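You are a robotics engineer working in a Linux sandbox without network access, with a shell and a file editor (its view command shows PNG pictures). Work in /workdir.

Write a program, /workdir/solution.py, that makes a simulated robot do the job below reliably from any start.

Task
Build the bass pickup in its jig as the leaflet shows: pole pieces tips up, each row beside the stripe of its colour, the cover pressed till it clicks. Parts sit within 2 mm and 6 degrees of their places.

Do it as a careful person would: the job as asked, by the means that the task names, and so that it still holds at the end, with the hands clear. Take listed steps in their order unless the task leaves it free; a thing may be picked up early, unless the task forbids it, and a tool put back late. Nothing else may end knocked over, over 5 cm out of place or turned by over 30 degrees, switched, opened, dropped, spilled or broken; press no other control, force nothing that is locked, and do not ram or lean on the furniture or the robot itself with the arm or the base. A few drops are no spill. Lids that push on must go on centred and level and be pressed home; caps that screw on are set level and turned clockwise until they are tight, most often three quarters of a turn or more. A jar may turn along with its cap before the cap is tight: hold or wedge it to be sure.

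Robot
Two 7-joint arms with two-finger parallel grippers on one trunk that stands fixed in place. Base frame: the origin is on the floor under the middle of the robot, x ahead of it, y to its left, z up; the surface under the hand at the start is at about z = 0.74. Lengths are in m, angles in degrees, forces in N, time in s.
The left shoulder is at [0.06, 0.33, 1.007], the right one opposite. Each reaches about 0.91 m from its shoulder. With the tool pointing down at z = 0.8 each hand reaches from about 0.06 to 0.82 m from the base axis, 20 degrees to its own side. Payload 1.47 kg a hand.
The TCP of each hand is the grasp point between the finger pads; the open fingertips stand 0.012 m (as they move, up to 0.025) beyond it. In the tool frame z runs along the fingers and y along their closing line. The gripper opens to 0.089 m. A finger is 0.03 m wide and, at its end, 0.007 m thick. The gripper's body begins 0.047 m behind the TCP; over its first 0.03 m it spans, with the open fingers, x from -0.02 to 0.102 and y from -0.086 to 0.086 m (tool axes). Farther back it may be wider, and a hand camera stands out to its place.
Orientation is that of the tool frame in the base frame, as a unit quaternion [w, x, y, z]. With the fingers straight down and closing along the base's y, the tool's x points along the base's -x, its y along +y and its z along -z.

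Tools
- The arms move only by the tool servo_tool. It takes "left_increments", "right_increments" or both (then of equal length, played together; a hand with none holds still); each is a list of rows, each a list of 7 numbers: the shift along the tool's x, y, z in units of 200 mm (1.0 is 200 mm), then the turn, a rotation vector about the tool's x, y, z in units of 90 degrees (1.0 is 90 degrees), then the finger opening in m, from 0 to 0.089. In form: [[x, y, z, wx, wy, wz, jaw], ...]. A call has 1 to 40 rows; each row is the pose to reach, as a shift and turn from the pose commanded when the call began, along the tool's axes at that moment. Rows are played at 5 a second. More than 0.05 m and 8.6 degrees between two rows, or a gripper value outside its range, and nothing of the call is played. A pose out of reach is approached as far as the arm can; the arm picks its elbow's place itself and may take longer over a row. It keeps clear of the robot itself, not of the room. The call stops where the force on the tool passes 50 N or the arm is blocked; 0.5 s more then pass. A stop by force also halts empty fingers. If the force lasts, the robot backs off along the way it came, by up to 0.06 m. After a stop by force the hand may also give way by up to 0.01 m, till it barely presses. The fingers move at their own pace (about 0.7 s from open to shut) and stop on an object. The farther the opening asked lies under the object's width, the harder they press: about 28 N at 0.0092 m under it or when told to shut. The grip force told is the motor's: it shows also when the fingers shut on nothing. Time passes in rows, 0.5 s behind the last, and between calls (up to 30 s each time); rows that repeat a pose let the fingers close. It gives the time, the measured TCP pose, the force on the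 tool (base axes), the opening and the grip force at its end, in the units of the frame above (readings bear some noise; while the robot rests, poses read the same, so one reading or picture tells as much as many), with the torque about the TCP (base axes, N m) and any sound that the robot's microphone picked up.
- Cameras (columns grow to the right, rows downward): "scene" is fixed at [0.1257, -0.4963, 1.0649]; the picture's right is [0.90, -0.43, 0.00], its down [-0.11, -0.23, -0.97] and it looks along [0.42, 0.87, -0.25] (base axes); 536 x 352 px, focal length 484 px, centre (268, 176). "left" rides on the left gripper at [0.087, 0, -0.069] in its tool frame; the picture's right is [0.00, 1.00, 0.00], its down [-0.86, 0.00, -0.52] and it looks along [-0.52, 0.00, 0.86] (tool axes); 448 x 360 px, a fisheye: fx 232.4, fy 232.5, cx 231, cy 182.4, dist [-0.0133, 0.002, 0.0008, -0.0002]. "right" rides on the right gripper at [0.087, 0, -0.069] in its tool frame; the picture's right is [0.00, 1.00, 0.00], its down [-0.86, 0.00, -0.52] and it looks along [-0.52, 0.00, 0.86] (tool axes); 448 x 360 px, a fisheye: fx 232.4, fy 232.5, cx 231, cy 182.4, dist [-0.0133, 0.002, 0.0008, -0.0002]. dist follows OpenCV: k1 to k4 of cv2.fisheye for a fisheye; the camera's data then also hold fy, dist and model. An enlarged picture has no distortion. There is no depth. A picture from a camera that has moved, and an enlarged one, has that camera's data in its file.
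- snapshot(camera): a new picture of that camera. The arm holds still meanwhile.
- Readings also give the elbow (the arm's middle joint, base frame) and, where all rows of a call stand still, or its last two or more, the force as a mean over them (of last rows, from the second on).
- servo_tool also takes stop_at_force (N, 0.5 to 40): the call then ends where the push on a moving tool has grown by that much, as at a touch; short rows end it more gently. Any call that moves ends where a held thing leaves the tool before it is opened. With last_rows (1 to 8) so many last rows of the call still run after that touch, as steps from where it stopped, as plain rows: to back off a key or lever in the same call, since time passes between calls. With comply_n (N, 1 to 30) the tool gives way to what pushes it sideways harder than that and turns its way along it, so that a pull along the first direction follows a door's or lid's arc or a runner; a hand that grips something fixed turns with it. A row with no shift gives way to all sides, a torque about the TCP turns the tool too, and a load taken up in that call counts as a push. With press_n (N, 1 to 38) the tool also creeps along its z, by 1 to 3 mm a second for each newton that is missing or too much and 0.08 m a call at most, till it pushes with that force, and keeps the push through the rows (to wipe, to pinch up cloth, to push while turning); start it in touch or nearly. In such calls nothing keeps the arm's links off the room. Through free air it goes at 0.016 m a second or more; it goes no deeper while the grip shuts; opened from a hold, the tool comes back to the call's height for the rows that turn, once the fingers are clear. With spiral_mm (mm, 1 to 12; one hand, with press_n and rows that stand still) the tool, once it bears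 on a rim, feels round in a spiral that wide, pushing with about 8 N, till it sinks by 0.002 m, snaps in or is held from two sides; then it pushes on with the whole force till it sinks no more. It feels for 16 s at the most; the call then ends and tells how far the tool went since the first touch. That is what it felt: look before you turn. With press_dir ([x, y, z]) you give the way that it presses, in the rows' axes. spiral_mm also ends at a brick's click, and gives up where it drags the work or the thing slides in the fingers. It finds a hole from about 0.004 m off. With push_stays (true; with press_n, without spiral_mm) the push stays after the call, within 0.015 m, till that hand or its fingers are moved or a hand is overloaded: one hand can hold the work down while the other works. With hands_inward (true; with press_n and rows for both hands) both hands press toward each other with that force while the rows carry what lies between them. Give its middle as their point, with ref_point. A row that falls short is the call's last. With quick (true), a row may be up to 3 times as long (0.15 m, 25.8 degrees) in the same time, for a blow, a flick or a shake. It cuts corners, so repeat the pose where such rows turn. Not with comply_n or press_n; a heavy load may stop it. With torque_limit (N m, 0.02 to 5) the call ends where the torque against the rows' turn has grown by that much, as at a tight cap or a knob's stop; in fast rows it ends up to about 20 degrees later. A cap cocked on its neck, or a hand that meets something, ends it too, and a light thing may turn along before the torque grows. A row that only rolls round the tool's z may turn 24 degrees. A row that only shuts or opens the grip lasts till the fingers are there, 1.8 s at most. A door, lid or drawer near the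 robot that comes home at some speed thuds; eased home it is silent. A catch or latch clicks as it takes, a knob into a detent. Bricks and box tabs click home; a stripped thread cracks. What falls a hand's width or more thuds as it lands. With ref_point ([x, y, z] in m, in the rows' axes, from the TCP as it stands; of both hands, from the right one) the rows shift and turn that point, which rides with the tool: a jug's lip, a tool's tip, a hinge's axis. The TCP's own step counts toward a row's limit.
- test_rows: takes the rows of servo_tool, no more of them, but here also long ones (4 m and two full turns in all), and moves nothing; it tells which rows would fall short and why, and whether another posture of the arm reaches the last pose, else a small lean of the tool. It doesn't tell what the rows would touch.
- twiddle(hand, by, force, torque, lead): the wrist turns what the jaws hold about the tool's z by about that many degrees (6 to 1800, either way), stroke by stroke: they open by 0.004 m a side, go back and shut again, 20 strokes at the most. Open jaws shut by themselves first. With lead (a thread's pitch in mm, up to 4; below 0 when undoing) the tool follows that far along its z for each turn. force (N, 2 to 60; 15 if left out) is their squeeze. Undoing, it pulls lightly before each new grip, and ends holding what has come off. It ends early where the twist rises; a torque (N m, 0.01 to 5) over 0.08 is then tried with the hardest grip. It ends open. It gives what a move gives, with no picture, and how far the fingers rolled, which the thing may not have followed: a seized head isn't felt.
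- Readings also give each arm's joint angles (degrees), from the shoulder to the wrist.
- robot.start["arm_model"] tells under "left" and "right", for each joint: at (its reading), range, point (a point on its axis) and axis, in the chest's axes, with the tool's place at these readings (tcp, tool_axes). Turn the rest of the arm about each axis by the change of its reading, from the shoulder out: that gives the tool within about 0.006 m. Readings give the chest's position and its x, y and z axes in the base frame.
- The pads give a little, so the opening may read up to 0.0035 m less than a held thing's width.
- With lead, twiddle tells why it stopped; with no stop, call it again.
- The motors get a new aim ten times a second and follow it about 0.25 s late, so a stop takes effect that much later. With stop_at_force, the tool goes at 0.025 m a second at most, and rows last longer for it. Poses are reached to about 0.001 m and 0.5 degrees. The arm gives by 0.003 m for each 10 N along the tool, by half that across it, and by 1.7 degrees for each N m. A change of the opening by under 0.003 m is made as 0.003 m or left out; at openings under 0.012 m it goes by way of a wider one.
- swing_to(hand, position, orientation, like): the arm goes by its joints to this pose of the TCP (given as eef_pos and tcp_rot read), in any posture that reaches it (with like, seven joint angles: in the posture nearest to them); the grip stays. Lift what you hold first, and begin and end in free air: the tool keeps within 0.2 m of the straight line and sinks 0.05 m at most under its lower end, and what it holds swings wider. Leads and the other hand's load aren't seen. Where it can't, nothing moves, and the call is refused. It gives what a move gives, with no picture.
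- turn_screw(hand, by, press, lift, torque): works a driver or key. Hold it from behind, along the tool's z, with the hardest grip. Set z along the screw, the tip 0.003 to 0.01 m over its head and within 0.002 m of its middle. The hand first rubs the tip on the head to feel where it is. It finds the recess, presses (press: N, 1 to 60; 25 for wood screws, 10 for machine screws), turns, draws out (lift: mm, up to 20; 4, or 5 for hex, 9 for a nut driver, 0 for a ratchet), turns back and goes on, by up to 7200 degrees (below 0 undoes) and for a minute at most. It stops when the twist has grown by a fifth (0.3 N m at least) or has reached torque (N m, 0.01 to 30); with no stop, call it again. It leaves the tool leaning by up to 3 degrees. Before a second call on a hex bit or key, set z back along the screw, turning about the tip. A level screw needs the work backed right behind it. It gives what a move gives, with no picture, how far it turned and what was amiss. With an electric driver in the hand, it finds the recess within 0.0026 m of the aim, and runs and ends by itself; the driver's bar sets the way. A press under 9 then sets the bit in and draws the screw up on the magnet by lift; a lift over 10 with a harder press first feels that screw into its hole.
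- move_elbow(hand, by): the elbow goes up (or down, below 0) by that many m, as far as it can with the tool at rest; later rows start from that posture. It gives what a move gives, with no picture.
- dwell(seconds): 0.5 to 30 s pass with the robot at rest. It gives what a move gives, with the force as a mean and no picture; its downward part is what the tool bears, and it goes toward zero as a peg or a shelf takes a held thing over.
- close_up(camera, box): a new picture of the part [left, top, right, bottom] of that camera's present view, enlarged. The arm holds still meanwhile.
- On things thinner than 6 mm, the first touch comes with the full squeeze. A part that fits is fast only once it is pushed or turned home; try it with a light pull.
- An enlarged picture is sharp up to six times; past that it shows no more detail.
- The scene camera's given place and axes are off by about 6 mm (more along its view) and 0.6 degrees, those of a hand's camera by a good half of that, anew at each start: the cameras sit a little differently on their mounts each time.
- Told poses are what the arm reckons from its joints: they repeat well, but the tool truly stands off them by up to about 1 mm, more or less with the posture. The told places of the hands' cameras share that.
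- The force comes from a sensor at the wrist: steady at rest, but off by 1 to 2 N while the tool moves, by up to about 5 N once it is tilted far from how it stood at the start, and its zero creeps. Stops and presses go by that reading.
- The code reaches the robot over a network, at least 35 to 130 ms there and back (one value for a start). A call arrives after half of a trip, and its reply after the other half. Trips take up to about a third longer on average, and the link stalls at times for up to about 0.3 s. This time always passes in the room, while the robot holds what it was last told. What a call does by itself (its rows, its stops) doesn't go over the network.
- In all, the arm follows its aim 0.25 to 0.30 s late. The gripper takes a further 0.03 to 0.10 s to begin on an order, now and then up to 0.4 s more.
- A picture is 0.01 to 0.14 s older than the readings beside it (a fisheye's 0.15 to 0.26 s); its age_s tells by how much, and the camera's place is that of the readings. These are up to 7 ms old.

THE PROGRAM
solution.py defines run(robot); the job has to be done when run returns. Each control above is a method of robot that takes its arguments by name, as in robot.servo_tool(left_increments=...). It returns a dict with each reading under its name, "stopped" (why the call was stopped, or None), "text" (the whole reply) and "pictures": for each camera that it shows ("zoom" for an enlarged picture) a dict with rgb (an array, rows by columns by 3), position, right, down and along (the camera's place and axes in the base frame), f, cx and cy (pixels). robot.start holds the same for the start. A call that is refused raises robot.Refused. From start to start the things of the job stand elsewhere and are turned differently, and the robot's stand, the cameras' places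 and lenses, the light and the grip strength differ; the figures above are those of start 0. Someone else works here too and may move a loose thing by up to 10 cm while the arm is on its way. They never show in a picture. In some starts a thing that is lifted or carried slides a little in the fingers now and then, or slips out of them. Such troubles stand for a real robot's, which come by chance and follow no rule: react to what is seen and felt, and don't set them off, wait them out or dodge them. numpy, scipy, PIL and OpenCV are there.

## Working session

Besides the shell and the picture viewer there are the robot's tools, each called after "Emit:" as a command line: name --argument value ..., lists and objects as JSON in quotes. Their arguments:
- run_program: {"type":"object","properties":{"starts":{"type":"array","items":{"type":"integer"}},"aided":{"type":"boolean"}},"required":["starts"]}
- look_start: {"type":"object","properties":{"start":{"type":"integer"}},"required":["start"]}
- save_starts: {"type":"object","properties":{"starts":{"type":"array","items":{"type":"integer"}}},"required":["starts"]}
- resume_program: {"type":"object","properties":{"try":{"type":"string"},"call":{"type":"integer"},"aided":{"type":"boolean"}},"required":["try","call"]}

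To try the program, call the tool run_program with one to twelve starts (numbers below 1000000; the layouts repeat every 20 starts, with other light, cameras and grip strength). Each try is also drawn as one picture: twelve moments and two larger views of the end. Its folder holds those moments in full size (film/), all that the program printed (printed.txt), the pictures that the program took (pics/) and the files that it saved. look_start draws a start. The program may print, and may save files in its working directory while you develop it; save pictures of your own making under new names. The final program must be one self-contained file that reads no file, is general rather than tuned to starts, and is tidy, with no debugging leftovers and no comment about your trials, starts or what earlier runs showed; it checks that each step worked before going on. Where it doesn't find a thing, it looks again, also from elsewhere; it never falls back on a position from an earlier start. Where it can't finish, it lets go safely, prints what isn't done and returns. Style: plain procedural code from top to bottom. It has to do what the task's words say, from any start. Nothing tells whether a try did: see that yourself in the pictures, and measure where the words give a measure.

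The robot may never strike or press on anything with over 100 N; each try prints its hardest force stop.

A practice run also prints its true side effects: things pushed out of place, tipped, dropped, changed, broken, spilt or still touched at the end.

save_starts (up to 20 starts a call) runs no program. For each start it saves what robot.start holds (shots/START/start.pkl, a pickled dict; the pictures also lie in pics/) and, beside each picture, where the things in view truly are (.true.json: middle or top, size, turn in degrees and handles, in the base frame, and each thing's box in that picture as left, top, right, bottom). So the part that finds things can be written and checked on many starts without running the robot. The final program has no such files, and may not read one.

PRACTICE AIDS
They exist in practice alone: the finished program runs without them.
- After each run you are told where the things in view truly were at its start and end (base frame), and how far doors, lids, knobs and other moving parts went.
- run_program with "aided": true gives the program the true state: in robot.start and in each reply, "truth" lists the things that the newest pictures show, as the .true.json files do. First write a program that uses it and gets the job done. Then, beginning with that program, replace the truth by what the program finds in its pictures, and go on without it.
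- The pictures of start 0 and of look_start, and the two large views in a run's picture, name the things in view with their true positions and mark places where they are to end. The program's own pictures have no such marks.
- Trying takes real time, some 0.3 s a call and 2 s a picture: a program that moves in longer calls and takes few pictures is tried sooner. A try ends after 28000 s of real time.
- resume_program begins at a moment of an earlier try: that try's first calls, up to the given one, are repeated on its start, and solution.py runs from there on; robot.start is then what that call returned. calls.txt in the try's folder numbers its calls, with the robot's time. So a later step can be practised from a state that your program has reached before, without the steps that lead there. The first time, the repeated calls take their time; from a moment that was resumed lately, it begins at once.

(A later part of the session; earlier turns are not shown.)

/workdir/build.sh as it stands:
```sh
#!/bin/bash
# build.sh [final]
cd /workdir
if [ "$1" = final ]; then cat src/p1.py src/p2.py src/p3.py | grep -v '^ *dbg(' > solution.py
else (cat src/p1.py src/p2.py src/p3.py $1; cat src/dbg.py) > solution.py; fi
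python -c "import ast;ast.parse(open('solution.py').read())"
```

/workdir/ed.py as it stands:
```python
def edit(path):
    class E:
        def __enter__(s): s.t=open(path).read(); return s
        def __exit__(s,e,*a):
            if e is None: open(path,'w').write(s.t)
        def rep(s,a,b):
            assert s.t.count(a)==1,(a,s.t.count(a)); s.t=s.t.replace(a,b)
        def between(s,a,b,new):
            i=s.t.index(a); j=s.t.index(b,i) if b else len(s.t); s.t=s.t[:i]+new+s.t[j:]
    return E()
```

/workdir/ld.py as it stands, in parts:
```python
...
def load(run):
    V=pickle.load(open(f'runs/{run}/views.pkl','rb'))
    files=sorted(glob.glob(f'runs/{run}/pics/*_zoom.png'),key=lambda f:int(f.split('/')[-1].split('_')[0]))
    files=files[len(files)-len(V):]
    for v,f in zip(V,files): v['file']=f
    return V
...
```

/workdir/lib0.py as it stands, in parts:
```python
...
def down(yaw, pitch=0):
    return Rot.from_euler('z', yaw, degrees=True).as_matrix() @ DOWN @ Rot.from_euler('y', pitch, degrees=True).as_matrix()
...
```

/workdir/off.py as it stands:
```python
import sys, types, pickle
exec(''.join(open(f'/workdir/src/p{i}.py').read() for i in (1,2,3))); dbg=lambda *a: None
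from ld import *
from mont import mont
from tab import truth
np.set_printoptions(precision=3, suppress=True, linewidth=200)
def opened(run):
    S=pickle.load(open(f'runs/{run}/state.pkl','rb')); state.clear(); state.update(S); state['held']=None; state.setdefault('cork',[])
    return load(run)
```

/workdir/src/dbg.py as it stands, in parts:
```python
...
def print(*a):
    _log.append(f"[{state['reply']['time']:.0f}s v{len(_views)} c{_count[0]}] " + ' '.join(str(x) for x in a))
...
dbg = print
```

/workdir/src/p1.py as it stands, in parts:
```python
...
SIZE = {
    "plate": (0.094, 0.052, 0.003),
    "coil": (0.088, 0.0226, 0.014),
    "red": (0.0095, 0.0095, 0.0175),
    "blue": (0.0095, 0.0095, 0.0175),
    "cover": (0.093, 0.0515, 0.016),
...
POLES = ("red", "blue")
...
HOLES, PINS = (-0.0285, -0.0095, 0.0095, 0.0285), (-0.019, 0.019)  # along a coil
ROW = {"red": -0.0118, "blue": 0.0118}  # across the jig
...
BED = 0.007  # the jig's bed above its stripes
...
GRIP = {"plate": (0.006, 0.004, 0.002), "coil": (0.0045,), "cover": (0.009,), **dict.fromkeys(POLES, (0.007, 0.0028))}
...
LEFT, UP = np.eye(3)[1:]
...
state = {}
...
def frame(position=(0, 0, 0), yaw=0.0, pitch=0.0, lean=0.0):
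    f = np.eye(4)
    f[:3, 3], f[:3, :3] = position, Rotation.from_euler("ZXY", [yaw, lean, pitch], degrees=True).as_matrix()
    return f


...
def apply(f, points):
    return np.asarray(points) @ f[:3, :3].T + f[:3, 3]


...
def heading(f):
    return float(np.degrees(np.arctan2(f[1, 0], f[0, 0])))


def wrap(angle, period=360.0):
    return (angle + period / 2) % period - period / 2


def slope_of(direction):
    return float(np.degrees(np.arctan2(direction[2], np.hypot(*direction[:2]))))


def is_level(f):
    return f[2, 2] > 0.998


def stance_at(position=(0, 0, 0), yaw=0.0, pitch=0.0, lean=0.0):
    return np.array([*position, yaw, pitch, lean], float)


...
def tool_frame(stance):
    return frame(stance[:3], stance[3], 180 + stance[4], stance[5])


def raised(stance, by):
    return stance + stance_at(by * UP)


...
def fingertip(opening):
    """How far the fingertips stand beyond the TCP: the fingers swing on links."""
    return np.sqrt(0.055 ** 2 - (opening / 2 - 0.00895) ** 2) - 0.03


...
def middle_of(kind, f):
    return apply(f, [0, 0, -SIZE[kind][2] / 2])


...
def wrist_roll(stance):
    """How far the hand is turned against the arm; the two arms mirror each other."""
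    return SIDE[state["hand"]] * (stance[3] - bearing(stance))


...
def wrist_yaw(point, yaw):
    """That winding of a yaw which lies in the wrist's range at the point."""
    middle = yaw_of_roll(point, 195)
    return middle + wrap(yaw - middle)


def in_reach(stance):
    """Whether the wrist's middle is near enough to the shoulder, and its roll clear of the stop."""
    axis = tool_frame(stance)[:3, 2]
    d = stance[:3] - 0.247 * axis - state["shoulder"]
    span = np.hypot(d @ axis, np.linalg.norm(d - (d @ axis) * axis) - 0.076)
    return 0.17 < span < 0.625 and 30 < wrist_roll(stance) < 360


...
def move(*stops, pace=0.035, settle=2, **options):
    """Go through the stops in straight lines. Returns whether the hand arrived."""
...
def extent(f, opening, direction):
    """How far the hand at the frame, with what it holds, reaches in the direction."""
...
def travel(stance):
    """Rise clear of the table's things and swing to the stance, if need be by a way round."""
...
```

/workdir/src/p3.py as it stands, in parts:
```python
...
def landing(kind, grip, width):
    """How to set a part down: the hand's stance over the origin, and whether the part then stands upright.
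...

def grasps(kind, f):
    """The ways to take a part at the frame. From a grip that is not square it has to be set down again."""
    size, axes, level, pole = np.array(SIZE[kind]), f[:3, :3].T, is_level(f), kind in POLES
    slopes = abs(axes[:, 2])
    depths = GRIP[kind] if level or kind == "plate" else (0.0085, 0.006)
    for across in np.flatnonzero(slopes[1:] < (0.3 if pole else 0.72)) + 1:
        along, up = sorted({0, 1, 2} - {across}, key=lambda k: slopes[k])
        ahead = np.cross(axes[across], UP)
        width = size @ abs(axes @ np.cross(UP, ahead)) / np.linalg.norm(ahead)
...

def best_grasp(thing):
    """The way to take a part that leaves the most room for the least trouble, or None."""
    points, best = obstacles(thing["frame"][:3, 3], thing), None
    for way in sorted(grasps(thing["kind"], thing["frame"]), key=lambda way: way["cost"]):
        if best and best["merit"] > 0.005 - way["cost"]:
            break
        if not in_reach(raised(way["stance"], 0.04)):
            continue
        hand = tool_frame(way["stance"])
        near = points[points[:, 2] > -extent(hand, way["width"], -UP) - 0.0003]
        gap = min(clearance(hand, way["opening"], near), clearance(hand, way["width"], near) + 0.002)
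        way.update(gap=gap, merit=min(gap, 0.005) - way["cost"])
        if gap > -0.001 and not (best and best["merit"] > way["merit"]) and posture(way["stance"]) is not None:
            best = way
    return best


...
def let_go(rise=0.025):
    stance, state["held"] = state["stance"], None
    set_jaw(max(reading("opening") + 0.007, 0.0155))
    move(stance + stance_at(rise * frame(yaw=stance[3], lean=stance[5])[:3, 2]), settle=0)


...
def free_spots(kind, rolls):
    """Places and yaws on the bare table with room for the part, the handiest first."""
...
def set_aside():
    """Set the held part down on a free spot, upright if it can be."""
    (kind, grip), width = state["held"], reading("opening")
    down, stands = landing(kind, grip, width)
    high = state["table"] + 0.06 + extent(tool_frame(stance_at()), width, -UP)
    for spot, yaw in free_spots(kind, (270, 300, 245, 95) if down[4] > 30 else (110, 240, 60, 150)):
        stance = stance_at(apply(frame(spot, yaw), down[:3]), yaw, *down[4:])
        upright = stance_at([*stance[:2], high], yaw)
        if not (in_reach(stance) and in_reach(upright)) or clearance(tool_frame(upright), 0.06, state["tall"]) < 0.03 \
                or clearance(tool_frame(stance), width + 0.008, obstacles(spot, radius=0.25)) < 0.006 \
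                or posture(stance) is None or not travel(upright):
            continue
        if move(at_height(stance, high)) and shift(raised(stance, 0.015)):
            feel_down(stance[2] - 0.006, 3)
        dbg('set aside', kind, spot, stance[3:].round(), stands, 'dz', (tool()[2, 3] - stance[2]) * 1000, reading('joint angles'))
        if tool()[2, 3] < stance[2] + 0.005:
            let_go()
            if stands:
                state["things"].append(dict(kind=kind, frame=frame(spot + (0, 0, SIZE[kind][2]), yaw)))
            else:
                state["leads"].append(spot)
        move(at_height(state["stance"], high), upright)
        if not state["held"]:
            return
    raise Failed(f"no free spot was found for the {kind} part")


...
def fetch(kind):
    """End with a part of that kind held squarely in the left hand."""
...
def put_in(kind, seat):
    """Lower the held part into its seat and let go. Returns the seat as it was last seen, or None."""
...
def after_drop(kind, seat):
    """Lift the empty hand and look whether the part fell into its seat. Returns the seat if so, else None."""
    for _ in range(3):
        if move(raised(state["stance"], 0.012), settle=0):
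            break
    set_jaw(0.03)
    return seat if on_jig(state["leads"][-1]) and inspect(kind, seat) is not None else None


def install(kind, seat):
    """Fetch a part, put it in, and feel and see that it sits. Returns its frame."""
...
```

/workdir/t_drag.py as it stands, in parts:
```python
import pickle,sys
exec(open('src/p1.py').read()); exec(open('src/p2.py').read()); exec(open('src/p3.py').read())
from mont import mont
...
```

Emit:
run_program --starts '[104,105,106,107,108,109]' --aided true

```text
start 104: the program ran to its end; ended at 1340 s after 988 calls; force stops 0; side effects: none; picture: runs/043_start104/film.png
truly, at the start (base frame, m): brass base plate middle [0.553, 0.216, 0.757], turned -117.0 degrees; pickup coil middle [0.264, 0.293, 0.747], turned -145.0 degrees; pickup coil middle [0.349, 0.411, 0.747], turned 6.0 degrees; red-tipped pole piece middle [0.487, 0.08, 0.749], turned -119.0 degrees; blue-tipped pole piece middle [0.334, 0.187, 0.749], turned 135.0 degrees; blue-tipped pole piece middle [0.475, -0.044, 0.749], turned 62.0 degrees; red-tipped pole piece middle [0.429, -0.071, 0.749], turned 69.0 degrees; blue-tipped pole piece middle [0.327, 0.221, 0.749], turned 152.0 degrees; red-tipped pole piece middle [0.448, 0.045, 0.749], turned -94.0 degrees; red-tipped pole piece middle [0.258, 0.057, 0.749], turned 42.0 degrees; blue-tipped pole piece middle [0.415, -0.014, 0.749], turned 67.0 degrees; eight-hole pickup cover middle [0.553, 0.076, 0.748], turned -118.0 degrees; white power plug middle [0.427, -0.186, 0.745], turned 90.0 degrees; magnet block middle [0.348, 0.0, 0.745], turned -90.0 degrees; white power plug middle [0.427, -0.234, 0.745], turned 90.0 degrees; white power lead middle [0.316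, -0.21, 0.742]
truly, at the end (base frame, m): brass base plate middle [0.429, 0.17, 0.765], turned -90.0 degrees; pickup coil middle [0.44, 0.17, 0.77], turned -90.0 degrees; pickup coil middle [0.417, 0.17, 0.77], turned -90.0 degrees; red-tipped pole piece middle [0.417, 0.179, 0.772], turned -146.0 degrees; blue-tipped pole piece middle [0.44, 0.198, 0.772], turned 147.0 degrees; blue-tipped pole piece middle [0.44, 0.141, 0.772], turned 124.0 degrees; red-tipped pole piece middle [0.417, 0.198, 0.772], turned 170.0 degrees; blue-tipped pole piece middle [0.44, 0.179, 0.772], turned 169.0 degrees; red-tipped pole piece middle [0.417, 0.141, 0.772], turned -60.0 degrees; red-tipped pole piece middle [0.418, 0.16, 0.772], turned 33.0 degrees; blue-tipped pole piece middle [0.44, 0.16, 0.772], turned 147.0 degrees; eight-hole pickup cover middle [0.429, 0.17, 0.771], turned -90.0 degrees; small cork block middle [0.553, 0.216, 0.746], turned -117.0 degrees; yellow patch plug middle [0.417, -0.344, 0.747], turned 90.0 degrees; yellow patch plug middle [0.417, -0.296, 0.747], turned 90.0 degrees; yellow patch lead middle [0.307, -0.32, 0.743]

start 105: the program crashed; ended at 1542 s after 1097 calls; force stops 0; side effects: none; picture: runs/043_start105/film.png
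truly, at the start (base frame, m): brass base plate middle [0.664, 0.368, 0.757], turned -86.0 degrees; pickup coil middle [0.486, 0.42, 0.747], turned 136.0 degrees; pickup coil middle [0.478, 0.217, 0.747], turned -8.0 degrees; red-tipped pole piece middle [0.634, -0.007, 0.749], turned 81.0 degrees; blue-tipped pole piece middle [0.437, 0.141, 0.749], turned 31.0 degrees; blue-tipped pole piece middle [0.45, -0.027, 0.749], turned -161.0 degrees; red-tipped pole piece middle [0.604, -0.121, 0.749], turned 18.0 degrees; blue-tipped pole piece middle [0.681, 0.067, 0.749], turned -112.0 degrees; red-tipped pole piece middle [0.54, 0.109, 0.749], turned 85.0 degrees; red-tipped pole piece middle [0.632, -0.035, 0.749], turned 166.0 degrees; blue-tipped pole piece middle [0.589, -0.156, 0.749], turned -161.0 degrees; eight-hole pickup cover middle [0.698, -0.036, 0.748], turned 80.0 degrees; white power lead middle [0.516, -0.21, 0.742]; magnet block middle [0.548, 0.0, 0.745], turned -90.0 degrees; white power plug middle [0.627, -0.186, 0.745], turned 90.0 degrees; yellow patch lead middle [0.506, -0.32, 0.743]
truly, at the end (base frame, m): brass base plate middle [0.628, 0.17, 0.765], turned -90.0 degrees; pickup coil middle [0.64, 0.17, 0.77], turned 90.0 degrees; pickup coil middle [0.616, 0.17, 0.77], turned 90.0 degrees; red-tipped pole piece middle [0.617, 0.18, 0.772], turned 95.0 degrees; blue-tipped pole piece middle [0.641, 0.199, 0.772], turned 56.0 degrees; blue-tipped pole piece middle [0.641, 0.161, 0.772], turned -57.0 degrees; red-tipped pole piece middle [0.617, 0.161, 0.772], turned 55.0 degrees; blue-tipped pole piece middle [0.641, 0.18, 0.772], turned -113.0 degrees; red-tipped pole piece middle [0.617, 0.199, 0.772], turned 101.0 degrees; red-tipped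 pole piece middle [0.616, 0.141, 0.772], turned 169.0 degrees; blue-tipped pole piece middle [0.641, 0.142, 0.772], turned -124.0 degrees; eight-hole pickup cover middle [0.574, 0.15, 0.759], turned 90.0 degrees; magnet block middle [0.548, 0.0, 0.745], turned -90.0 degrees; small cork block middle [0.664, 0.368, 0.746], turned -86.0 degrees; yellow patch lead middle [0.506, -0.32, 0.743]; pickup leaflet middle [0.878, 0.211, 0.873], turned -98.0 degrees
too many calls

start 106: the program crashed; ended at 1322 s after 943 calls; force stops 0; side effects: none; picture: runs/043_start106/film.png
truly, at the start (base frame, m): brass base plate middle [0.658, 0.403, 0.757], turned -82.0 degrees; pickup coil middle [0.408, 0.296, 0.747], turned 174.0 degrees; pickup coil middle [0.57, 0.394, 0.747], turned 105.0 degrees; red-tipped pole piece middle [0.476, 0.184, 0.749], turned 97.0 degrees; blue-tipped pole piece middle [0.525, 0.121, 0.749], turned -152.0 degrees; blue-tipped pole piece middle [0.577, 0.1, 0.749], turned 122.0 degrees; blue-tipped pole piece middle [0.495, 0.248, 0.749], turned 30.0 degrees; red-tipped pole piece middle [0.512, 0.218, 0.749], turned 9.0 degrees; red-tipped pole piece middle [0.508, 0.031, 0.754], turned -89.0 degrees; blue-tipped pole piece middle [0.414, 0.161, 0.749], turned 84.0 degrees; eight-hole pickup cover middle [0.651, 0.075, 0.748], turned -76.0 degrees; magnet block middle [0.49, 0.046, 0.745], turned -89.0 degrees; white power lead middle [0.466, -0.16, 0.742]; white power plug middle [0.577, -0.136, 0.745], turned 90.0 degrees; white power plug middle [0.577, -0.184, 0.745], turned 90.0 degrees; yellow patch plug middle [0.567, -0.246, 0.747], turned 90.0 degrees
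truly, at the end (base frame, m): brass base plate middle [0.579, 0.22, 0.765], turned -90.0 degrees; pickup coil middle [0.591, 0.22, 0.77], turned -90.0 degrees; pickup coil middle [0.567, 0.22, 0.77], turned 90.0 degrees; red-tipped pole piece middle [0.567, 0.192, 0.772], turned 113.0 degrees; blue-tipped pole piece middle [0.591, 0.211, 0.772], turned -146.0 degrees; blue-tipped pole piece middle [0.485, 0.22, 0.745], turned -85.0 degrees; red-tipped pole piece middle [0.567, 0.229, 0.772], turned 150.0 degrees; blue-tipped pole piece middle [0.591, 0.249, 0.772], turned 33.0 degrees; red-tipped pole piece middle [0.567, 0.249, 0.772], turned -148.0 degrees; red-tipped pole piece middle [0.567, 0.211, 0.772], turned 29.0 degrees; blue-tipped pole piece middle [0.59, 0.23, 0.772], turned -122.0 degrees; eight-hole pickup cover middle [0.656, 0.069, 0.748], turned -77.0 degrees; magnet block middle [0.49, 0.046, 0.745], turned -90.0 degrees; small cork block middle [0.658, 0.403, 0.746], turned -82.0 degrees; pickup leaflet middle [0.853, 0.148, 0.873], turned -103.0 degrees; yellow patch lead middle [0.456, -0.27, 0.743]
too many calls

start 107: the program crashed; ended at 1140 s after 843 calls; force stops 0; side effects: none; picture: runs/043_start107/film.png
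truly, at the start (base frame, m): brass base plate middle [0.504, 0.373, 0.757], turned -69.0 degrees; pickup coil middle [0.385, 0.179, 0.747], turned -39.0 degrees; pickup coil middle [0.641, 0.067, 0.747], turned -98.0 degrees; red-tipped pole piece middle [0.408, 0.089, 0.749], turned -54.0 degrees; blue-tipped pole piece middle [0.363, 0.009, 0.749], turned -133.0 degrees; blue-tipped pole piece middle [0.383, -0.036, 0.749], turned 37.0 degrees; red-tipped pole piece middle [0.435, -0.125, 0.749], turned 110.0 degrees; blue-tipped pole piece middle [0.613, 0.177, 0.749], turned -101.0 degrees; red-tipped pole piece middle [0.517, 0.015, 0.749], turned -130.0 degrees; red-tipped pole piece middle [0.599, -0.098, 0.749], turned -138.0 degrees; blue-tipped pole piece middle [0.634, -0.111, 0.749], turned -132.0 degrees; eight-hole pickup cover middle [0.569, 0.012, 0.748], turned -86.0 degrees; small cork block middle [0.504, 0.373, 0.746], turned -69.0 degrees; white power lead middle [0.416, -0.21, 0.742]; white power plug middle [0.527, -0.186, 0.745], turned 90.0 degrees; magnet block middle [0.448, 0.0, 0.745], turned -90.0 degrees
truly, at the end (base frame, m): brass base plate middle [0.529, 0.17, 0.765], turned 90.0 degrees; pickup coil middle [0.541, 0.17, 0.77], turned -90.0 degrees; pickup coil middle [0.517, 0.17, 0.77], turned -89.0 degrees; red-tipped pole piece middle [0.517, 0.16, 0.772], turned -34.0 degrees; blue-tipped pole piece middle [0.363, 0.009, 0.749], turned -133.0 degrees; blue-tipped pole piece middle [0.383, -0.036, 0.749], turned 37.0 degrees; red-tipped pole piece middle [0.516, 0.198, 0.772], turned 153.0 degrees; blue-tipped pole piece middle [0.436, 0.173, 0.745], turned -93.0 degrees; red-tipped pole piece middle [0.518, 0.141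, 0.772], turned 167.0 degrees; red-tipped pole piece middle [0.517, 0.179, 0.772], turned 102.0 degrees; blue-tipped pole piece middle [0.634, -0.111, 0.749], turned -132.0 degrees; eight-hole pickup cover middle [0.569, 0.012, 0.748], turned -86.0 degrees; magnet block middle [0.448, 0.0, 0.745], turned -90.0 degrees; small cork block middle [0.504, 0.373, 0.746], turned -69.0 degrees; yellow patch lead middle [0.407, -0.32, 0.743]; yellow patch plug middle [0.517, -0.344, 0.747], turned 90.0 degrees
too many calls

start 108: the program crashed; ended at 681 s after 482 calls; force stops 0; side effects: none; picture: runs/043_start108/film.png
truly, at the start (base frame, m): brass base plate middle [0.605, 0.388, 0.757], turned -99.0 degrees; pickup coil middle [0.526, 0.382, 0.747], turned -89.0 degrees; pickup coil middle [0.445, 0.231, 0.747], turned 129.0 degrees; red-tipped pole piece middle [0.406, 0.111, 0.754], turned -81.0 degrees; blue-tipped pole piece middle [0.411, 0.081, 0.754], turned -81.0 degrees; blue-tipped pole piece middle [0.54, 0.034, 0.749], turned -7.0 degrees; red-tipped pole piece middle [0.475, -0.089, 0.749], turned -85.0 degrees; blue-tipped pole piece middle [0.68, 0.099, 0.749], turned -92.0 degrees; red-tipped pole piece middle [0.562, 0.006, 0.749], turned 140.0 degrees; red-tipped pole piece middle [0.61, -0.049, 0.749], turned 174.0 degrees; blue-tipped pole piece middle [0.559, -0.027, 0.749], turned 71.0 degrees; eight-hole pickup cover middle [0.664, -0.006, 0.748], turned 79.0 degrees; white power lead middle [0.466, -0.21, 0.742]; white power plug middle [0.577, -0.186, 0.745], turned 90.0 degrees; magnet block middle [0.431, 0.069, 0.745], turned -81.0 degrees; white power plug middle [0.577, -0.234, 0.745], turned 90.0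 degrees
truly, at the end (base frame, m): brass base plate middle [0.579, 0.169, 0.765], turned -90.0 degrees; pickup coil middle [0.567, 0.169, 0.77], turned -91.0 degrees; pickup coil middle [0.59, 0.169, 0.77], turned 89.0 degrees; red-tipped pole piece middle [0.406, 0.111, 0.754], turned -81.0 degrees; blue-tipped pole piece middle [0.411, 0.081, 0.754], turned -81.0 degrees; blue-tipped pole piece middle [0.54, 0.034, 0.749], turned -7.0 degrees; red-tipped pole piece middle [0.485, 0.171, 0.745], turned -92.0 degrees; blue-tipped pole piece middle [0.68, 0.099, 0.749], turned -92.0 degrees; red-tipped pole piece middle [0.562, 0.006, 0.749], turned 140.0 degrees; red-tipped pole piece middle [0.61, -0.049, 0.749], turned 174.0 degrees; blue-tipped pole piece middle [0.559, -0.027, 0.749], turned 71.0 degrees; eight-hole pickup cover middle [0.664, -0.006, 0.748], turned 79.0 degrees; magnet block middle [0.431, 0.069, 0.745], turned -81.0 degrees; pickup leaflet middle [0.819, 0.225, 0.873], turned -88.0 degrees; yellow patch lead middle [0.456, -0.32, 0.743]; white power lead middle [0.466, -0.21, 0.742]
too many calls

start 109: the program crashed; ended at 765 s after 559 calls; force stops 0; side effects: none; picture: runs/043_start109/film.png
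truly, at the start (base frame, m): brass base plate middle [0.59, 0.365, 0.757], turned -72.0 degrees; pickup coil middle [0.446, 0.436, 0.747], turned 132.0 degrees; pickup coil middle [0.347, 0.211, 0.747], turned -81.0 degrees; red-tipped pole piece middle [0.401, 0.281, 0.749], turned -21.0 degrees; blue-tipped pole piece middle [0.561, 0.061, 0.749], turned 122.0 degrees; blue-tipped pole piece middle [0.597, 0.114, 0.749], turned -95.0 degrees; red-tipped pole piece middle [0.43, -0.045, 0.754], turned -90.0 degrees; blue-tipped pole piece middle [0.348, 0.105, 0.749], turned 7.0 degrees; red-tipped pole piece middle [0.398, 0.16, 0.749], turned 23.0 degrees; red-tipped pole piece middle [0.37, 0.134, 0.749], turned -122.0 degrees; blue-tipped pole piece middle [0.467, -0.115, 0.749], turned -77.0 degrees; eight-hole pickup cover middle [0.588, -0.019, 0.748], turned -121.0 degrees; magnet block middle [0.448, 0.0, 0.745], turned -90.0 degrees; white power plug middle [0.527, -0.186, 0.745], turned 90.0 degrees; white power lead middle [0.416, -0.21, 0.742]; white power plug middle [0.527, -0.234, 0.745], turned 90.0 degrees
truly, at the end (base frame, m): brass base plate middle [0.528, 0.17, 0.765], turned -90.0 degrees; pickup coil middle [0.54, 0.17, 0.77], turned 89.0 degrees; pickup coil middle [0.516, 0.17, 0.77], turned -90.0 degrees; red-tipped pole piece middle [0.401, 0.281, 0.749], turned -21.0 degrees; blue-tipped pole piece middle [0.561, 0.061, 0.749], turned 122.0 degrees; blue-tipped pole piece middle [0.597, 0.114, 0.749], turned -95.0 degrees; red-tipped pole piece middle [0.43, -0.045, 0.754], turned -90.0 degrees; blue-tipped pole piece middle [0.348, 0.105, 0.749], turned 7.0 degrees; red-tipped pole piece middle [0.433, 0.17, 0.745], turned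 -92.0 degrees; red-tipped pole piece middle [0.37, 0.134, 0.749], turned -122.0 degrees; blue-tipped pole piece middle [0.467, -0.115, 0.749], turned -77.0 degrees; eight-hole pickup cover middle [0.588, -0.019, 0.748], turned -121.0 degrees; small cork block middle [0.59, 0.365, 0.746], turned -72.0 degrees; magnet block middle [0.448, 0.0, 0.745], turned -90.0 degrees; pickup leaflet middle [0.768, 0.069, 0.873], turned -89.0 degrees; yellow patch lead middle [0.407, -0.32, 0.743]
too many calls
```

```bash
cd /workdir && python dg.py 043_start108 170 | tail -14; grep "\] way " runs/043_start108/log.txt | tail -7 | sed 's/  */ /g' | cut -c1-200; python dg.py 043_start105 170 | tail -14
```

```text
  [307s v47 c232] DROP red travel 0.25 [178.5 -67.3 92.4]
  [348s v55 c260] hunt fit [550.4 -58.2 746.6] tilt 90 yaw 152 TRUE err [ 0.4 -0.2 1.6] tilt 90 yaw -119.0
  [368s v55 c272] set aside red [0.484 0.172 0.740] [90. 0. 0.] False dz -0.732 [63.3, 24.1, -41.5, 131.1, 28.8, 33.7, -90.7]
  [408s v63 c300] hunt fit [485.4 174.4 746.4] tilt 90 yaw -179 TRUE err [-0.6 0.4 1.4] tilt 90 yaw -90.0
  [427s v63 c312] set aside red [0.484 0.172 0.740] [90. 0. 0.] False dz -0.332 [63.4, 24.3, -41.6, 130.9, 29.3, 34.1, -91.3]
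  [467s v71 c340] hunt fit [485.3 171.2 746.1] tilt 90 yaw 180 TRUE err [0.3 0.2 1.1] tilt 90 yaw -91.0
  [487s v71 c352] set aside red [0.484 0.172 0.740] [90. 0. 0.] False dz -0.632 [63.5, 24.2, -41.7, 131.1, 28.9, 33.9, -90.7]
  [528s v79 c380] hunt fit [484.7 172.1 746.5] tilt 90 yaw -180 TRUE err [-0.3 0.1 1.5] tilt 90 yaw -91.0
  [547s v79 c392] set aside red [0.484 0.172 0.740] [90. 0. 0.] False dz -0.632 [63.6, 24.3, -41.9, 130.9, 29.3, 34.1, -91.0]
  [587s v87 c420] hunt fit [484.7 170.9 746.4] tilt 90 yaw 180 TRUE err [-0.3 -0.1 1.4] tilt 90 yaw -91.0
  [606s v87 c432] set aside red [0.484 0.172 0.740] [90. 0. 0.] False dz -0.532 [63.5, 24.3, -41.8, 130.8, 29.2, 34.2, -90.9]
  [648s v95 c460] hunt fit [484.9 171.9 746.2] tilt 90 yaw -179 TRUE err [-0.1 -0.1 1.2] tilt 90 yaw -91.0
  [668s v95 c472] set aside red [0.484 0.172 0.740] [90. 0. 0.] False dz -0.532 [63.4, 24.1, -41.6, 131.1, 29.0, 33.8, -91.0]
  [680s v96 c481] real 789 views 96
[296s v46 c223] way stance [ 0.4748 -0.0883 0.776 60. 0. 0. ] least 0.0095 width 0.0095 opening 0.0175 square 1.0 cost 0.0 sink 0.0 gap 0.05 merit 0.005
[348s v55 c260] way stance [ 0.5504 -0.0582 0.7679 61.8313 0. 0. ] least 0.0175 width 0.0175 opening 0.0255 square 0.0 cost 0.003 sink 0.003 gap 0.0103 merit 0.002
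[408s v63 c300] way stance [ 0.4854 0.1744 0.7677 90.9683 0. 0. ] least 0.0175 width 0.0175 opening 0.0255 square 0.0 cost 0.003 sink 0.003 gap 0.0139 merit 0.002
[467s v71 c340] way stance [ 0.4853 0.1712 0.7674 89.5863 0. 0. ] least 0.0175 width 0.0175 opening 0.0255 square 0.0 cost 0.003 sink 0.003 gap 0.0141 merit 0.002
[528s v79 c380] way stance [ 0.4847 0.1721 0.7677 90.0984 0. 0. ] least 0.0175 width 0.0175 opening 0.0255 square 0.0 cost 0.003 sink 0.003 gap 0.0147 merit 0.002
[587s v87 c420] way stance [ 0.4847 0.1709 0.7676 89.9209 0. 0. ] least 0.0175 width 0.0175 opening 0.0255 square 0.0 cost 0.003 sink 0.003 gap 0.0147 merit 0.002
[648s v95 c460] way stance [ 0.4849 0.1719 0.7674 90.798 0. 0. ] least 0.0175 width 0.0175 opening 0.0255 square 0.0 cost 0.003 sink 0.003 gap 0.0144 merit 0.002
  [1367s v200 c992] NO GRASP cover [0.570 0.149 0.767]
  [1382s v200 c996] drag cover [ 0.574 0.149 0.801 269.983 0. 0. ] [-0.078 0.013 0. ] [0.574 0.150 0.794] [0.2, 0.4, 0.0]
  [1387s v200 c997] dragged [0.498 0.164 0.764] [2.7, 1.6, 5.5]
  [1426s v208 c1024] hunt fit [574.3 149.4 759.6] tilt 27 yaw 90 TRUE err [ 0.3 -0.6 0.6] tilt 27 yaw 90.0
  [1426s v208 c1024] NO GRASP cover [0.570 0.149 0.766]
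  [1435s v208 c1028] drag cover [ 0.574 0.149 0.799 90.048 0. 0. ] [-0.051 0.061 0. ] [0.574 0.149 0.794] [-0.1, 0.3, 0.3]
  [1439s v208 c1029] dragged [0.522 0.210 0.764] [-0.2, 0.6, 0.8]
  [1476s v216 c1056] hunt fit [573.3 149.2 765.3] tilt 38 yaw 90 TRUE err [-0.7 -0.8 6.3] tilt 27 yaw 90.0
  [1476s v216 c1056] NO GRASP cover [0.568 0.149 0.771]
  [1521s v224 c1086] hunt fit [574.1 149.5 760.5] tilt 29 yaw 90 TRUE err [ 0.1 -0.5 1.5] tilt 27 yaw 90.0
  [1521s v224 c1086] NO GRASP cover [0.570 0.149 0.767]
  [1532s v224 c1090] drag cover [ 0.574 0.149 0.801 90.008 0. 0. ] [-0.075 0.027 0. ] [0.574 0.149 0.795] [-0.2, 0.9, 0.4]
  [1536s v224 c1091] dragged [0.499 0.177 0.764] [-1.0, 0.8, 4.0]
  [1542s v224 c1097] real 2232 views 224
```

```bash
cd /workdir && python t_hunt.py 043_start105 224; python dg.py 043_start105 170 | grep -n "cover" | head -12
```

```text
224 [567.4 150.1 790.3] tilt 108 yaw -90 err [-6.6  0.1 31.3] true tilt 27 yaw 90.0 0.21
40:  [1124s v165 c839] NO GRASP cover [ 0.698 -0.036 0.756 ]
41:  [1146s v165 c852] set aside cover [0.5 0.14 0.740] [-63. 0. 0.] True dz -0.704 [58.4, 48.4, -16.9, 81.1, 15.9, 52.9, -79.5]
42:  [1167s v167 c869] DROP cover travel 0.86 [ -0.2 -19.8 92.5]
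43:  [1177s v168 c875] inspect cover [-0.387 -0.134 -0.000] -0.29 coloured 0.0 share 0.33
45:  [1209s v176 c900] NO GRASP cover [0.566 0.148 0.771]
47:  [1258s v184 c930] NO GRASP cover [0.567 0.148 0.771]
49:  [1309s v192 c960] NO GRASP cover [0.569 0.148 0.766]
50:  [1324s v192 c964] drag cover [ 0.573 0.148 0.799 270.194 0. 0. ] [-0.051 0.061 0. ] [0.573 0.148 0.794] [0.4, 0.8, -0.4]
53:  [1367s v200 c992] NO GRASP cover [0.570 0.149 0.767]
54:  [1382s v200 c996] drag cover [ 0.574 0.149 0.801 269.983 0. 0. ] [-0.078 0.013 0. ] [0.574 0.150 0.794] [0.2, 0.4, 0.0]
57:  [1426s v208 c1024] NO GRASP cover [0.570 0.149 0.766]
58:  [1435s v208 c1028] drag cover [ 0.574 0.149 0.799 90.048 0. 0. ] [-0.051 0.061 0. ] [0.574 0.149 0.794] [-0.1, 0.3, 0.3]
```

View /workdir/tmp/m.png

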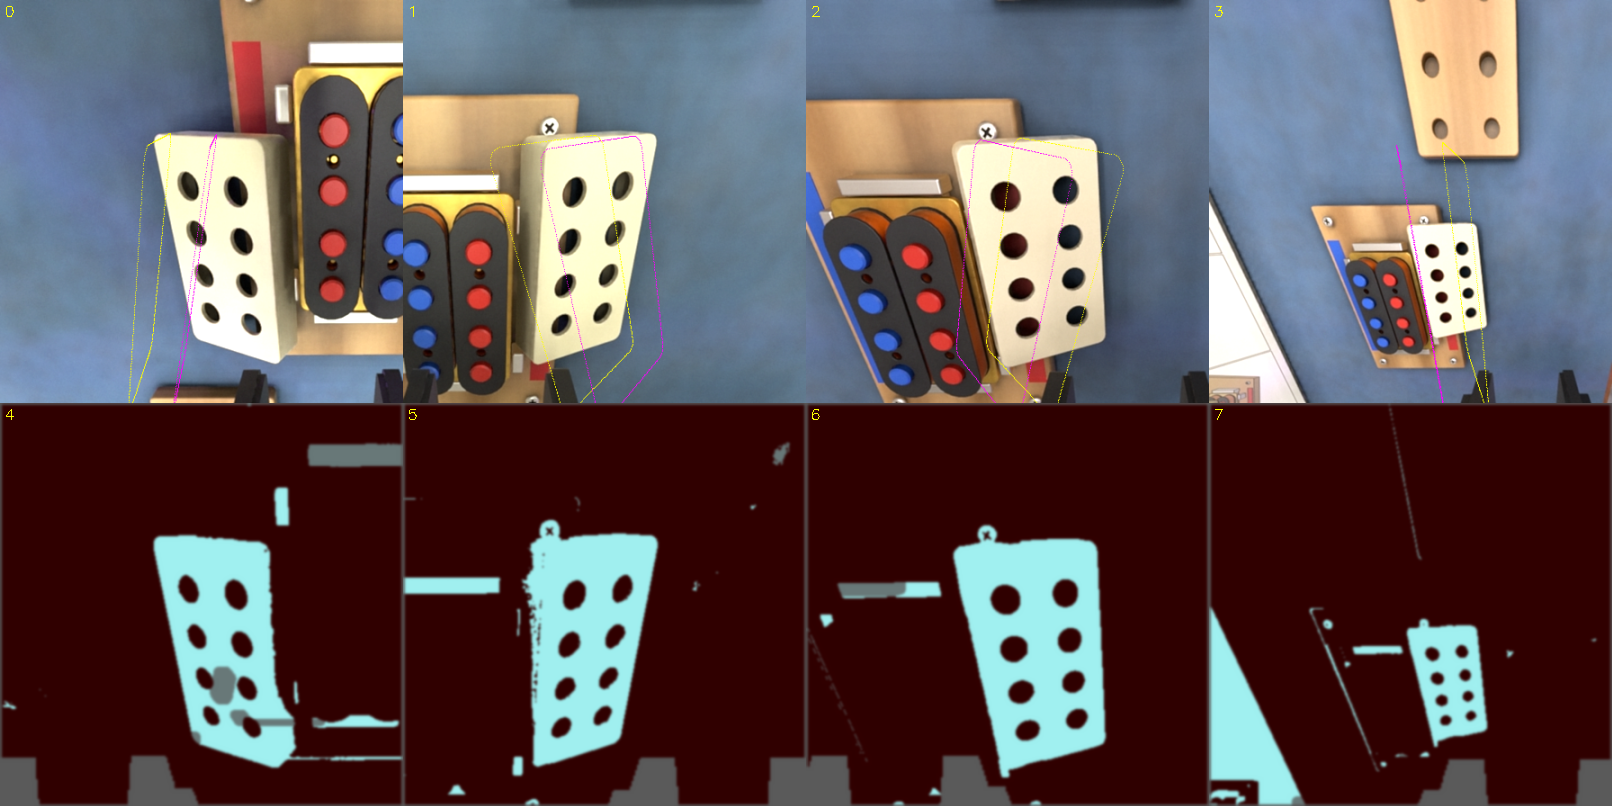

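```bash
cd /workdir && python - <<'E'
from ed import edit
with edit('src/p3.py') as e:
    e.between('''def grasps(kind, f):''','''def best_grasp''','''def grasp_stances(kind, f):
    """Stances that bring the fingers to both sides of a part at the frame.

    Each comes with the width between the fingers, the part's own width that way, how far it is off the part's
    middle, and its faults as a cost.
    """
    size, axes, level, pole = np.array(SIZE[kind]), f[:3, :3].T, is_level(f), kind in POLES
    slopes, middle = abs(axes[:, 2]), middle_of(kind, f)
    depths = GRIP[kind] if level or kind == "plate" else (0.0085, 0.006)
    for across in np.flatnonzero(slopes[1:] < (0.3 if pole else 0.72)) + 1:
        along, up = sorted({0, 1, 2} - {across}, key=lambda k: slopes[k])
        ahead = np.cross(axes[across], UP)
        width = size @ abs(axes @ np.cross(UP, ahead)) / np.linalg.norm(ahead)
        offsets = (0.008, size[along] / 2 + 0.008) if pole else (0.01, 0.022, 0.032)
        for turn, offset, pitch, depth in product(range(0, 360, 15 if pole and level else 180),
                                                  (0, *offsets, *np.negative(offsets)), (0, 12, -12, 24, -24), depths):
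            tip = middle + offset * apply(frame(yaw=turn % 180), axes[along])
            yaw = wrist_yaw(tip, np.degrees(np.arctan2(ahead[1], ahead[0])) + turn)
            cost = (0.00004 * abs(pitch) + (0.06 if pole else 0.02) * abs(offset)
                    + (2 if pole and level else 0.4) * (depths[0] - depth))
            if not pole and up == 2 and slopes[across] > 0.15:  # the hand may also lean as the part does
                lean = slope_of(axes[across]) * np.cos(np.radians(turn))
                yield (stance_at(tip + (size[up] / 2 - 0.7 * depth) * axes[up], yaw, pitch, lean),
                       size[across], size[across], offset, cost + 0.002)
            top = (middle[2] + np.clip(offset, -size[along] / 4, size[along] / 4) * axes[along, 2] if pole
                   else tip[2]) + (size[up] * slopes[up] - size[across] * slopes[across]) / 2
            tip[2] = max(top - depth, state["table"] + 0.001 + 0.016 * abs(np.sin(np.radians(pitch))))
            if not (pole and offset and pitch) and tip[2] < top - 0.6 * depths[-1]:
                yield stance_at(tip, yaw, pitch), width, size[across], offset, cost + 0.005 * slopes[across]


def grasps(kind, f):
    """The ways to take a part at the frame. From a grip that is not square it has to be set down again."""
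    level = is_level(f)
    for (stance, width, least, offset, cost), gap in product(grasp_stances(kind, f), (0.004, 0.002)):
        sink = 0.003 * (not level or f[2, 3] - stance[2] < 0.003)
        stance = stance - stance_at(tool_frame(stance)[:3, 2] * fingertip(width))
        failures = sum(np.linalg.norm(other[:2] - stance[:2]) < 0.006 and abs(wrap(other[3] - stance[3], 180)) < 20
                       for other in state["tried"])
        square = level and stance[4] == 0 and abs(offset) < 0.011
        handy = square or kind in POLES and not level and landing(kind, between(tool_frame(stance), f), width)[1]
        cost += (0.003 * (not handy) + 0.3 * (0.004 - gap) + 0.000002 * abs(wrist_roll(stance) - 100)
                 + 0.004 * failures)
        if square or failures < 2:
            yield dict(stance=stance, least=least, width=width, opening=width + 2 * gap, square=square, cost=cost,
                       sink=sink)


''')
    e.rep('''        if not in_reach(raised(way["stance"], 0.04)):
            continue
        hand = tool_frame(way["stance"])
        near = points[points[:, 2] > -extent(hand, way["width"], -UP) - 0.0003]
''','''        hand = tool_frame(way["stance"])
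        lowest = -extent(hand, way["width"], -UP)
        if lowest < state["table"] or not in_reach(raised(way["stance"], 0.04)):
            continue
        near = points[points[:, 2] > lowest - 0.0003]
''')
    e.rep('''    """Set the held part down on a free spot, upright if it can be."""''','''    """Set the held part down on a free spot: upright if it can be, else turned so that it lies another way."""''')
    e.rep('''    for spot, yaw in free_spots(kind, (270, 300, 245, 95) if down[4] > 30 else (110, 240, 60, 150)):
''','''    rolls = (270, 300, 245, 95) if down[4] > 30 else (110, 240, 60, 150)
    for spot, yaw in free_spots(kind, [roll for roll in rolls if stands or abs(roll - wrist_roll(state["stance"])) > 45]):
''')
E
cat > t_lean.py <<'E'
exec(open('off.py').read())
import zlib,re
def at(run,call):
    opened(run); snaps=pickle.load(open(f'runs/{run}/snaps.pkl','rb')); state.update(pickle.loads(zlib.decompress(snaps[call])))
def say(w): print(w and ' '.join(f'{a} {np.round(b*1.0,4)}' for a,b in w.items()))
at('043_start105',993); print([(t['kind'],t['frame'][:3,3]) for t in state['things']])
state['jaw']=0.035
for t in state['things']:
    for k in range(5):
        w=best_grasp(t); say(w)
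        if not w: break
        state['tried'].append(w['stance'])
# regression: the same grasps as before on logged cases
import glob
n=bad=0
for run in ('043_start104','043_start106','043_start109','042_start116'):
    opened(run); snaps=pickle.load(open(f'runs/{run}/snaps.pkl','rb'))
    for m in re.finditer(r' c(\d+)\] way stance \[(.*?)\]',open(f'runs/{run}/log.txt').read()):
        state.update(pickle.loads(zlib.decompress(snaps[int(m[1])]))); old=np.array(m[2].split(),float)
        t=min(state['things'],key=lambda t:np.linalg.norm(middle_of(t['kind'],t['frame'])[:2]-old[:2]))
        w=best_grasp(t); n+=1
        if not w or abs(w['stance']-old).max()>0.001: bad+=1; print(run,m[1],t['kind'],old); say(w)
print(n,bad)
E
python t_lean.py | sed 's/  */ /g' | cut -c1-200
```

```text
[('cover', array([0.57 , 0.149, 0.768]))]
stance [ 0.562 0.149 0.782 89.888 0. -30.448] least 0.0515 width 0.0515 opening 0.0595 square 0.0 cost 0.005 sink 0.003 gap 0.006 merit -0.0
stance [ 0.562 0.16 0.782 89.888 0. -30.448] least 0.0515 width 0.0515 opening 0.0595 square 0.0 cost 0.0052 sink 0.003 gap 0.0061 merit -0.0002
stance [ 0.562 0.14 0.782 89.888 0. -30.448] least 0.0515 width 0.0515 opening 0.0595 square 0.0 cost 0.0052 sink 0.003 gap 0.006 merit -0.0002
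stance [ 0.562 0.172 0.782 89.888 0. -30.448] least 0.0515 width 0.0515 opening 0.0595 square 0.0 cost 0.0055 sink 0.003 gap 0.0061 merit -0.0005
stance [ 0.562 0.128 0.782 89.888 0. -30.448] least 0.0515 width 0.0515 opening 0.0595 square 0.0 cost 0.0055 sink 0.003 gap 0.006 merit -0.0005
043_start104 940 cover [ 0.516 0.166 0.77 80.142 0. 0. ]
stance [ 0.517 0.133 0.778 80.142 0. 13.791] least 0.0515 width 0.0515 opening 0.0595 square 0.0 cost 0.005 sink 0.003 gap 0.0129 merit -0.0
85 1
```

```bash
cd /workdir && cat > src/t11.py <<'E'
VERBOSE = True
def toss(kind, rng):
    fetch(kind)
    off = np.array([rng.uniform(-0.04, 0.04), rng.choice([-1, 1]) * rng.uniform(0.02, 0.055), 0.085])
    p = apply(state['jig'], off)
    travel(stance_at(p, 90 + rng.uniform(-20, 20)))
    print('DROP', kind, off * 1000)
    let_go(0.01)
    state['leads'] = [p]
def build():
    rng = np.random.default_rng(int(state['jig'][0, 3] * 1e6))
    toss('plate', rng)
    plate = install("plate", state["jig"] @ frame([0, 0, BED + SIZE["plate"][2]]))
    plate = plate @ frame(yaw=180 * (abs(heading(between(state["jig"], plate))) > 90))
    coils = {}
    for colour in POLES:
        toss('coil', rng) if colour == 'blue' else None
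        coils[colour] = install("coil", plate @ frame([0, ROW[colour], SIZE["coil"][2]]))
    install('red', coils['red'] @ frame([HOLES[0], 0, 0.0035]))
    fetch('blue')
    state['things'] = [t for t in state['things']]
    move(state['stance'])
    for spot, yaw in [(apply(state['jig'], [0, -0.1, 0]), 90)]:
        pass
    place = put_in('blue', coils['blue'] @ frame([HOLES[3], 0, 0.0035]))
    state['built'].append(dict(kind='blue', frame=place))
    for _ in range(3):
        toss('cover', rng)
    install("cover", plate @ frame([0, 0, SIZE["cover"][2]]))
    dbg('DONE')
E
python - <<'E'
from ed import edit
with edit('src/t11.py') as e:
    e.between("    fetch('blue')\n","    for _ in range(3):","    install('blue', coils['blue'] @ frame([HOLES[3], 0, 0.0035]))\n")
E
./build.sh src/t11.py
```

```text
(no output)
```

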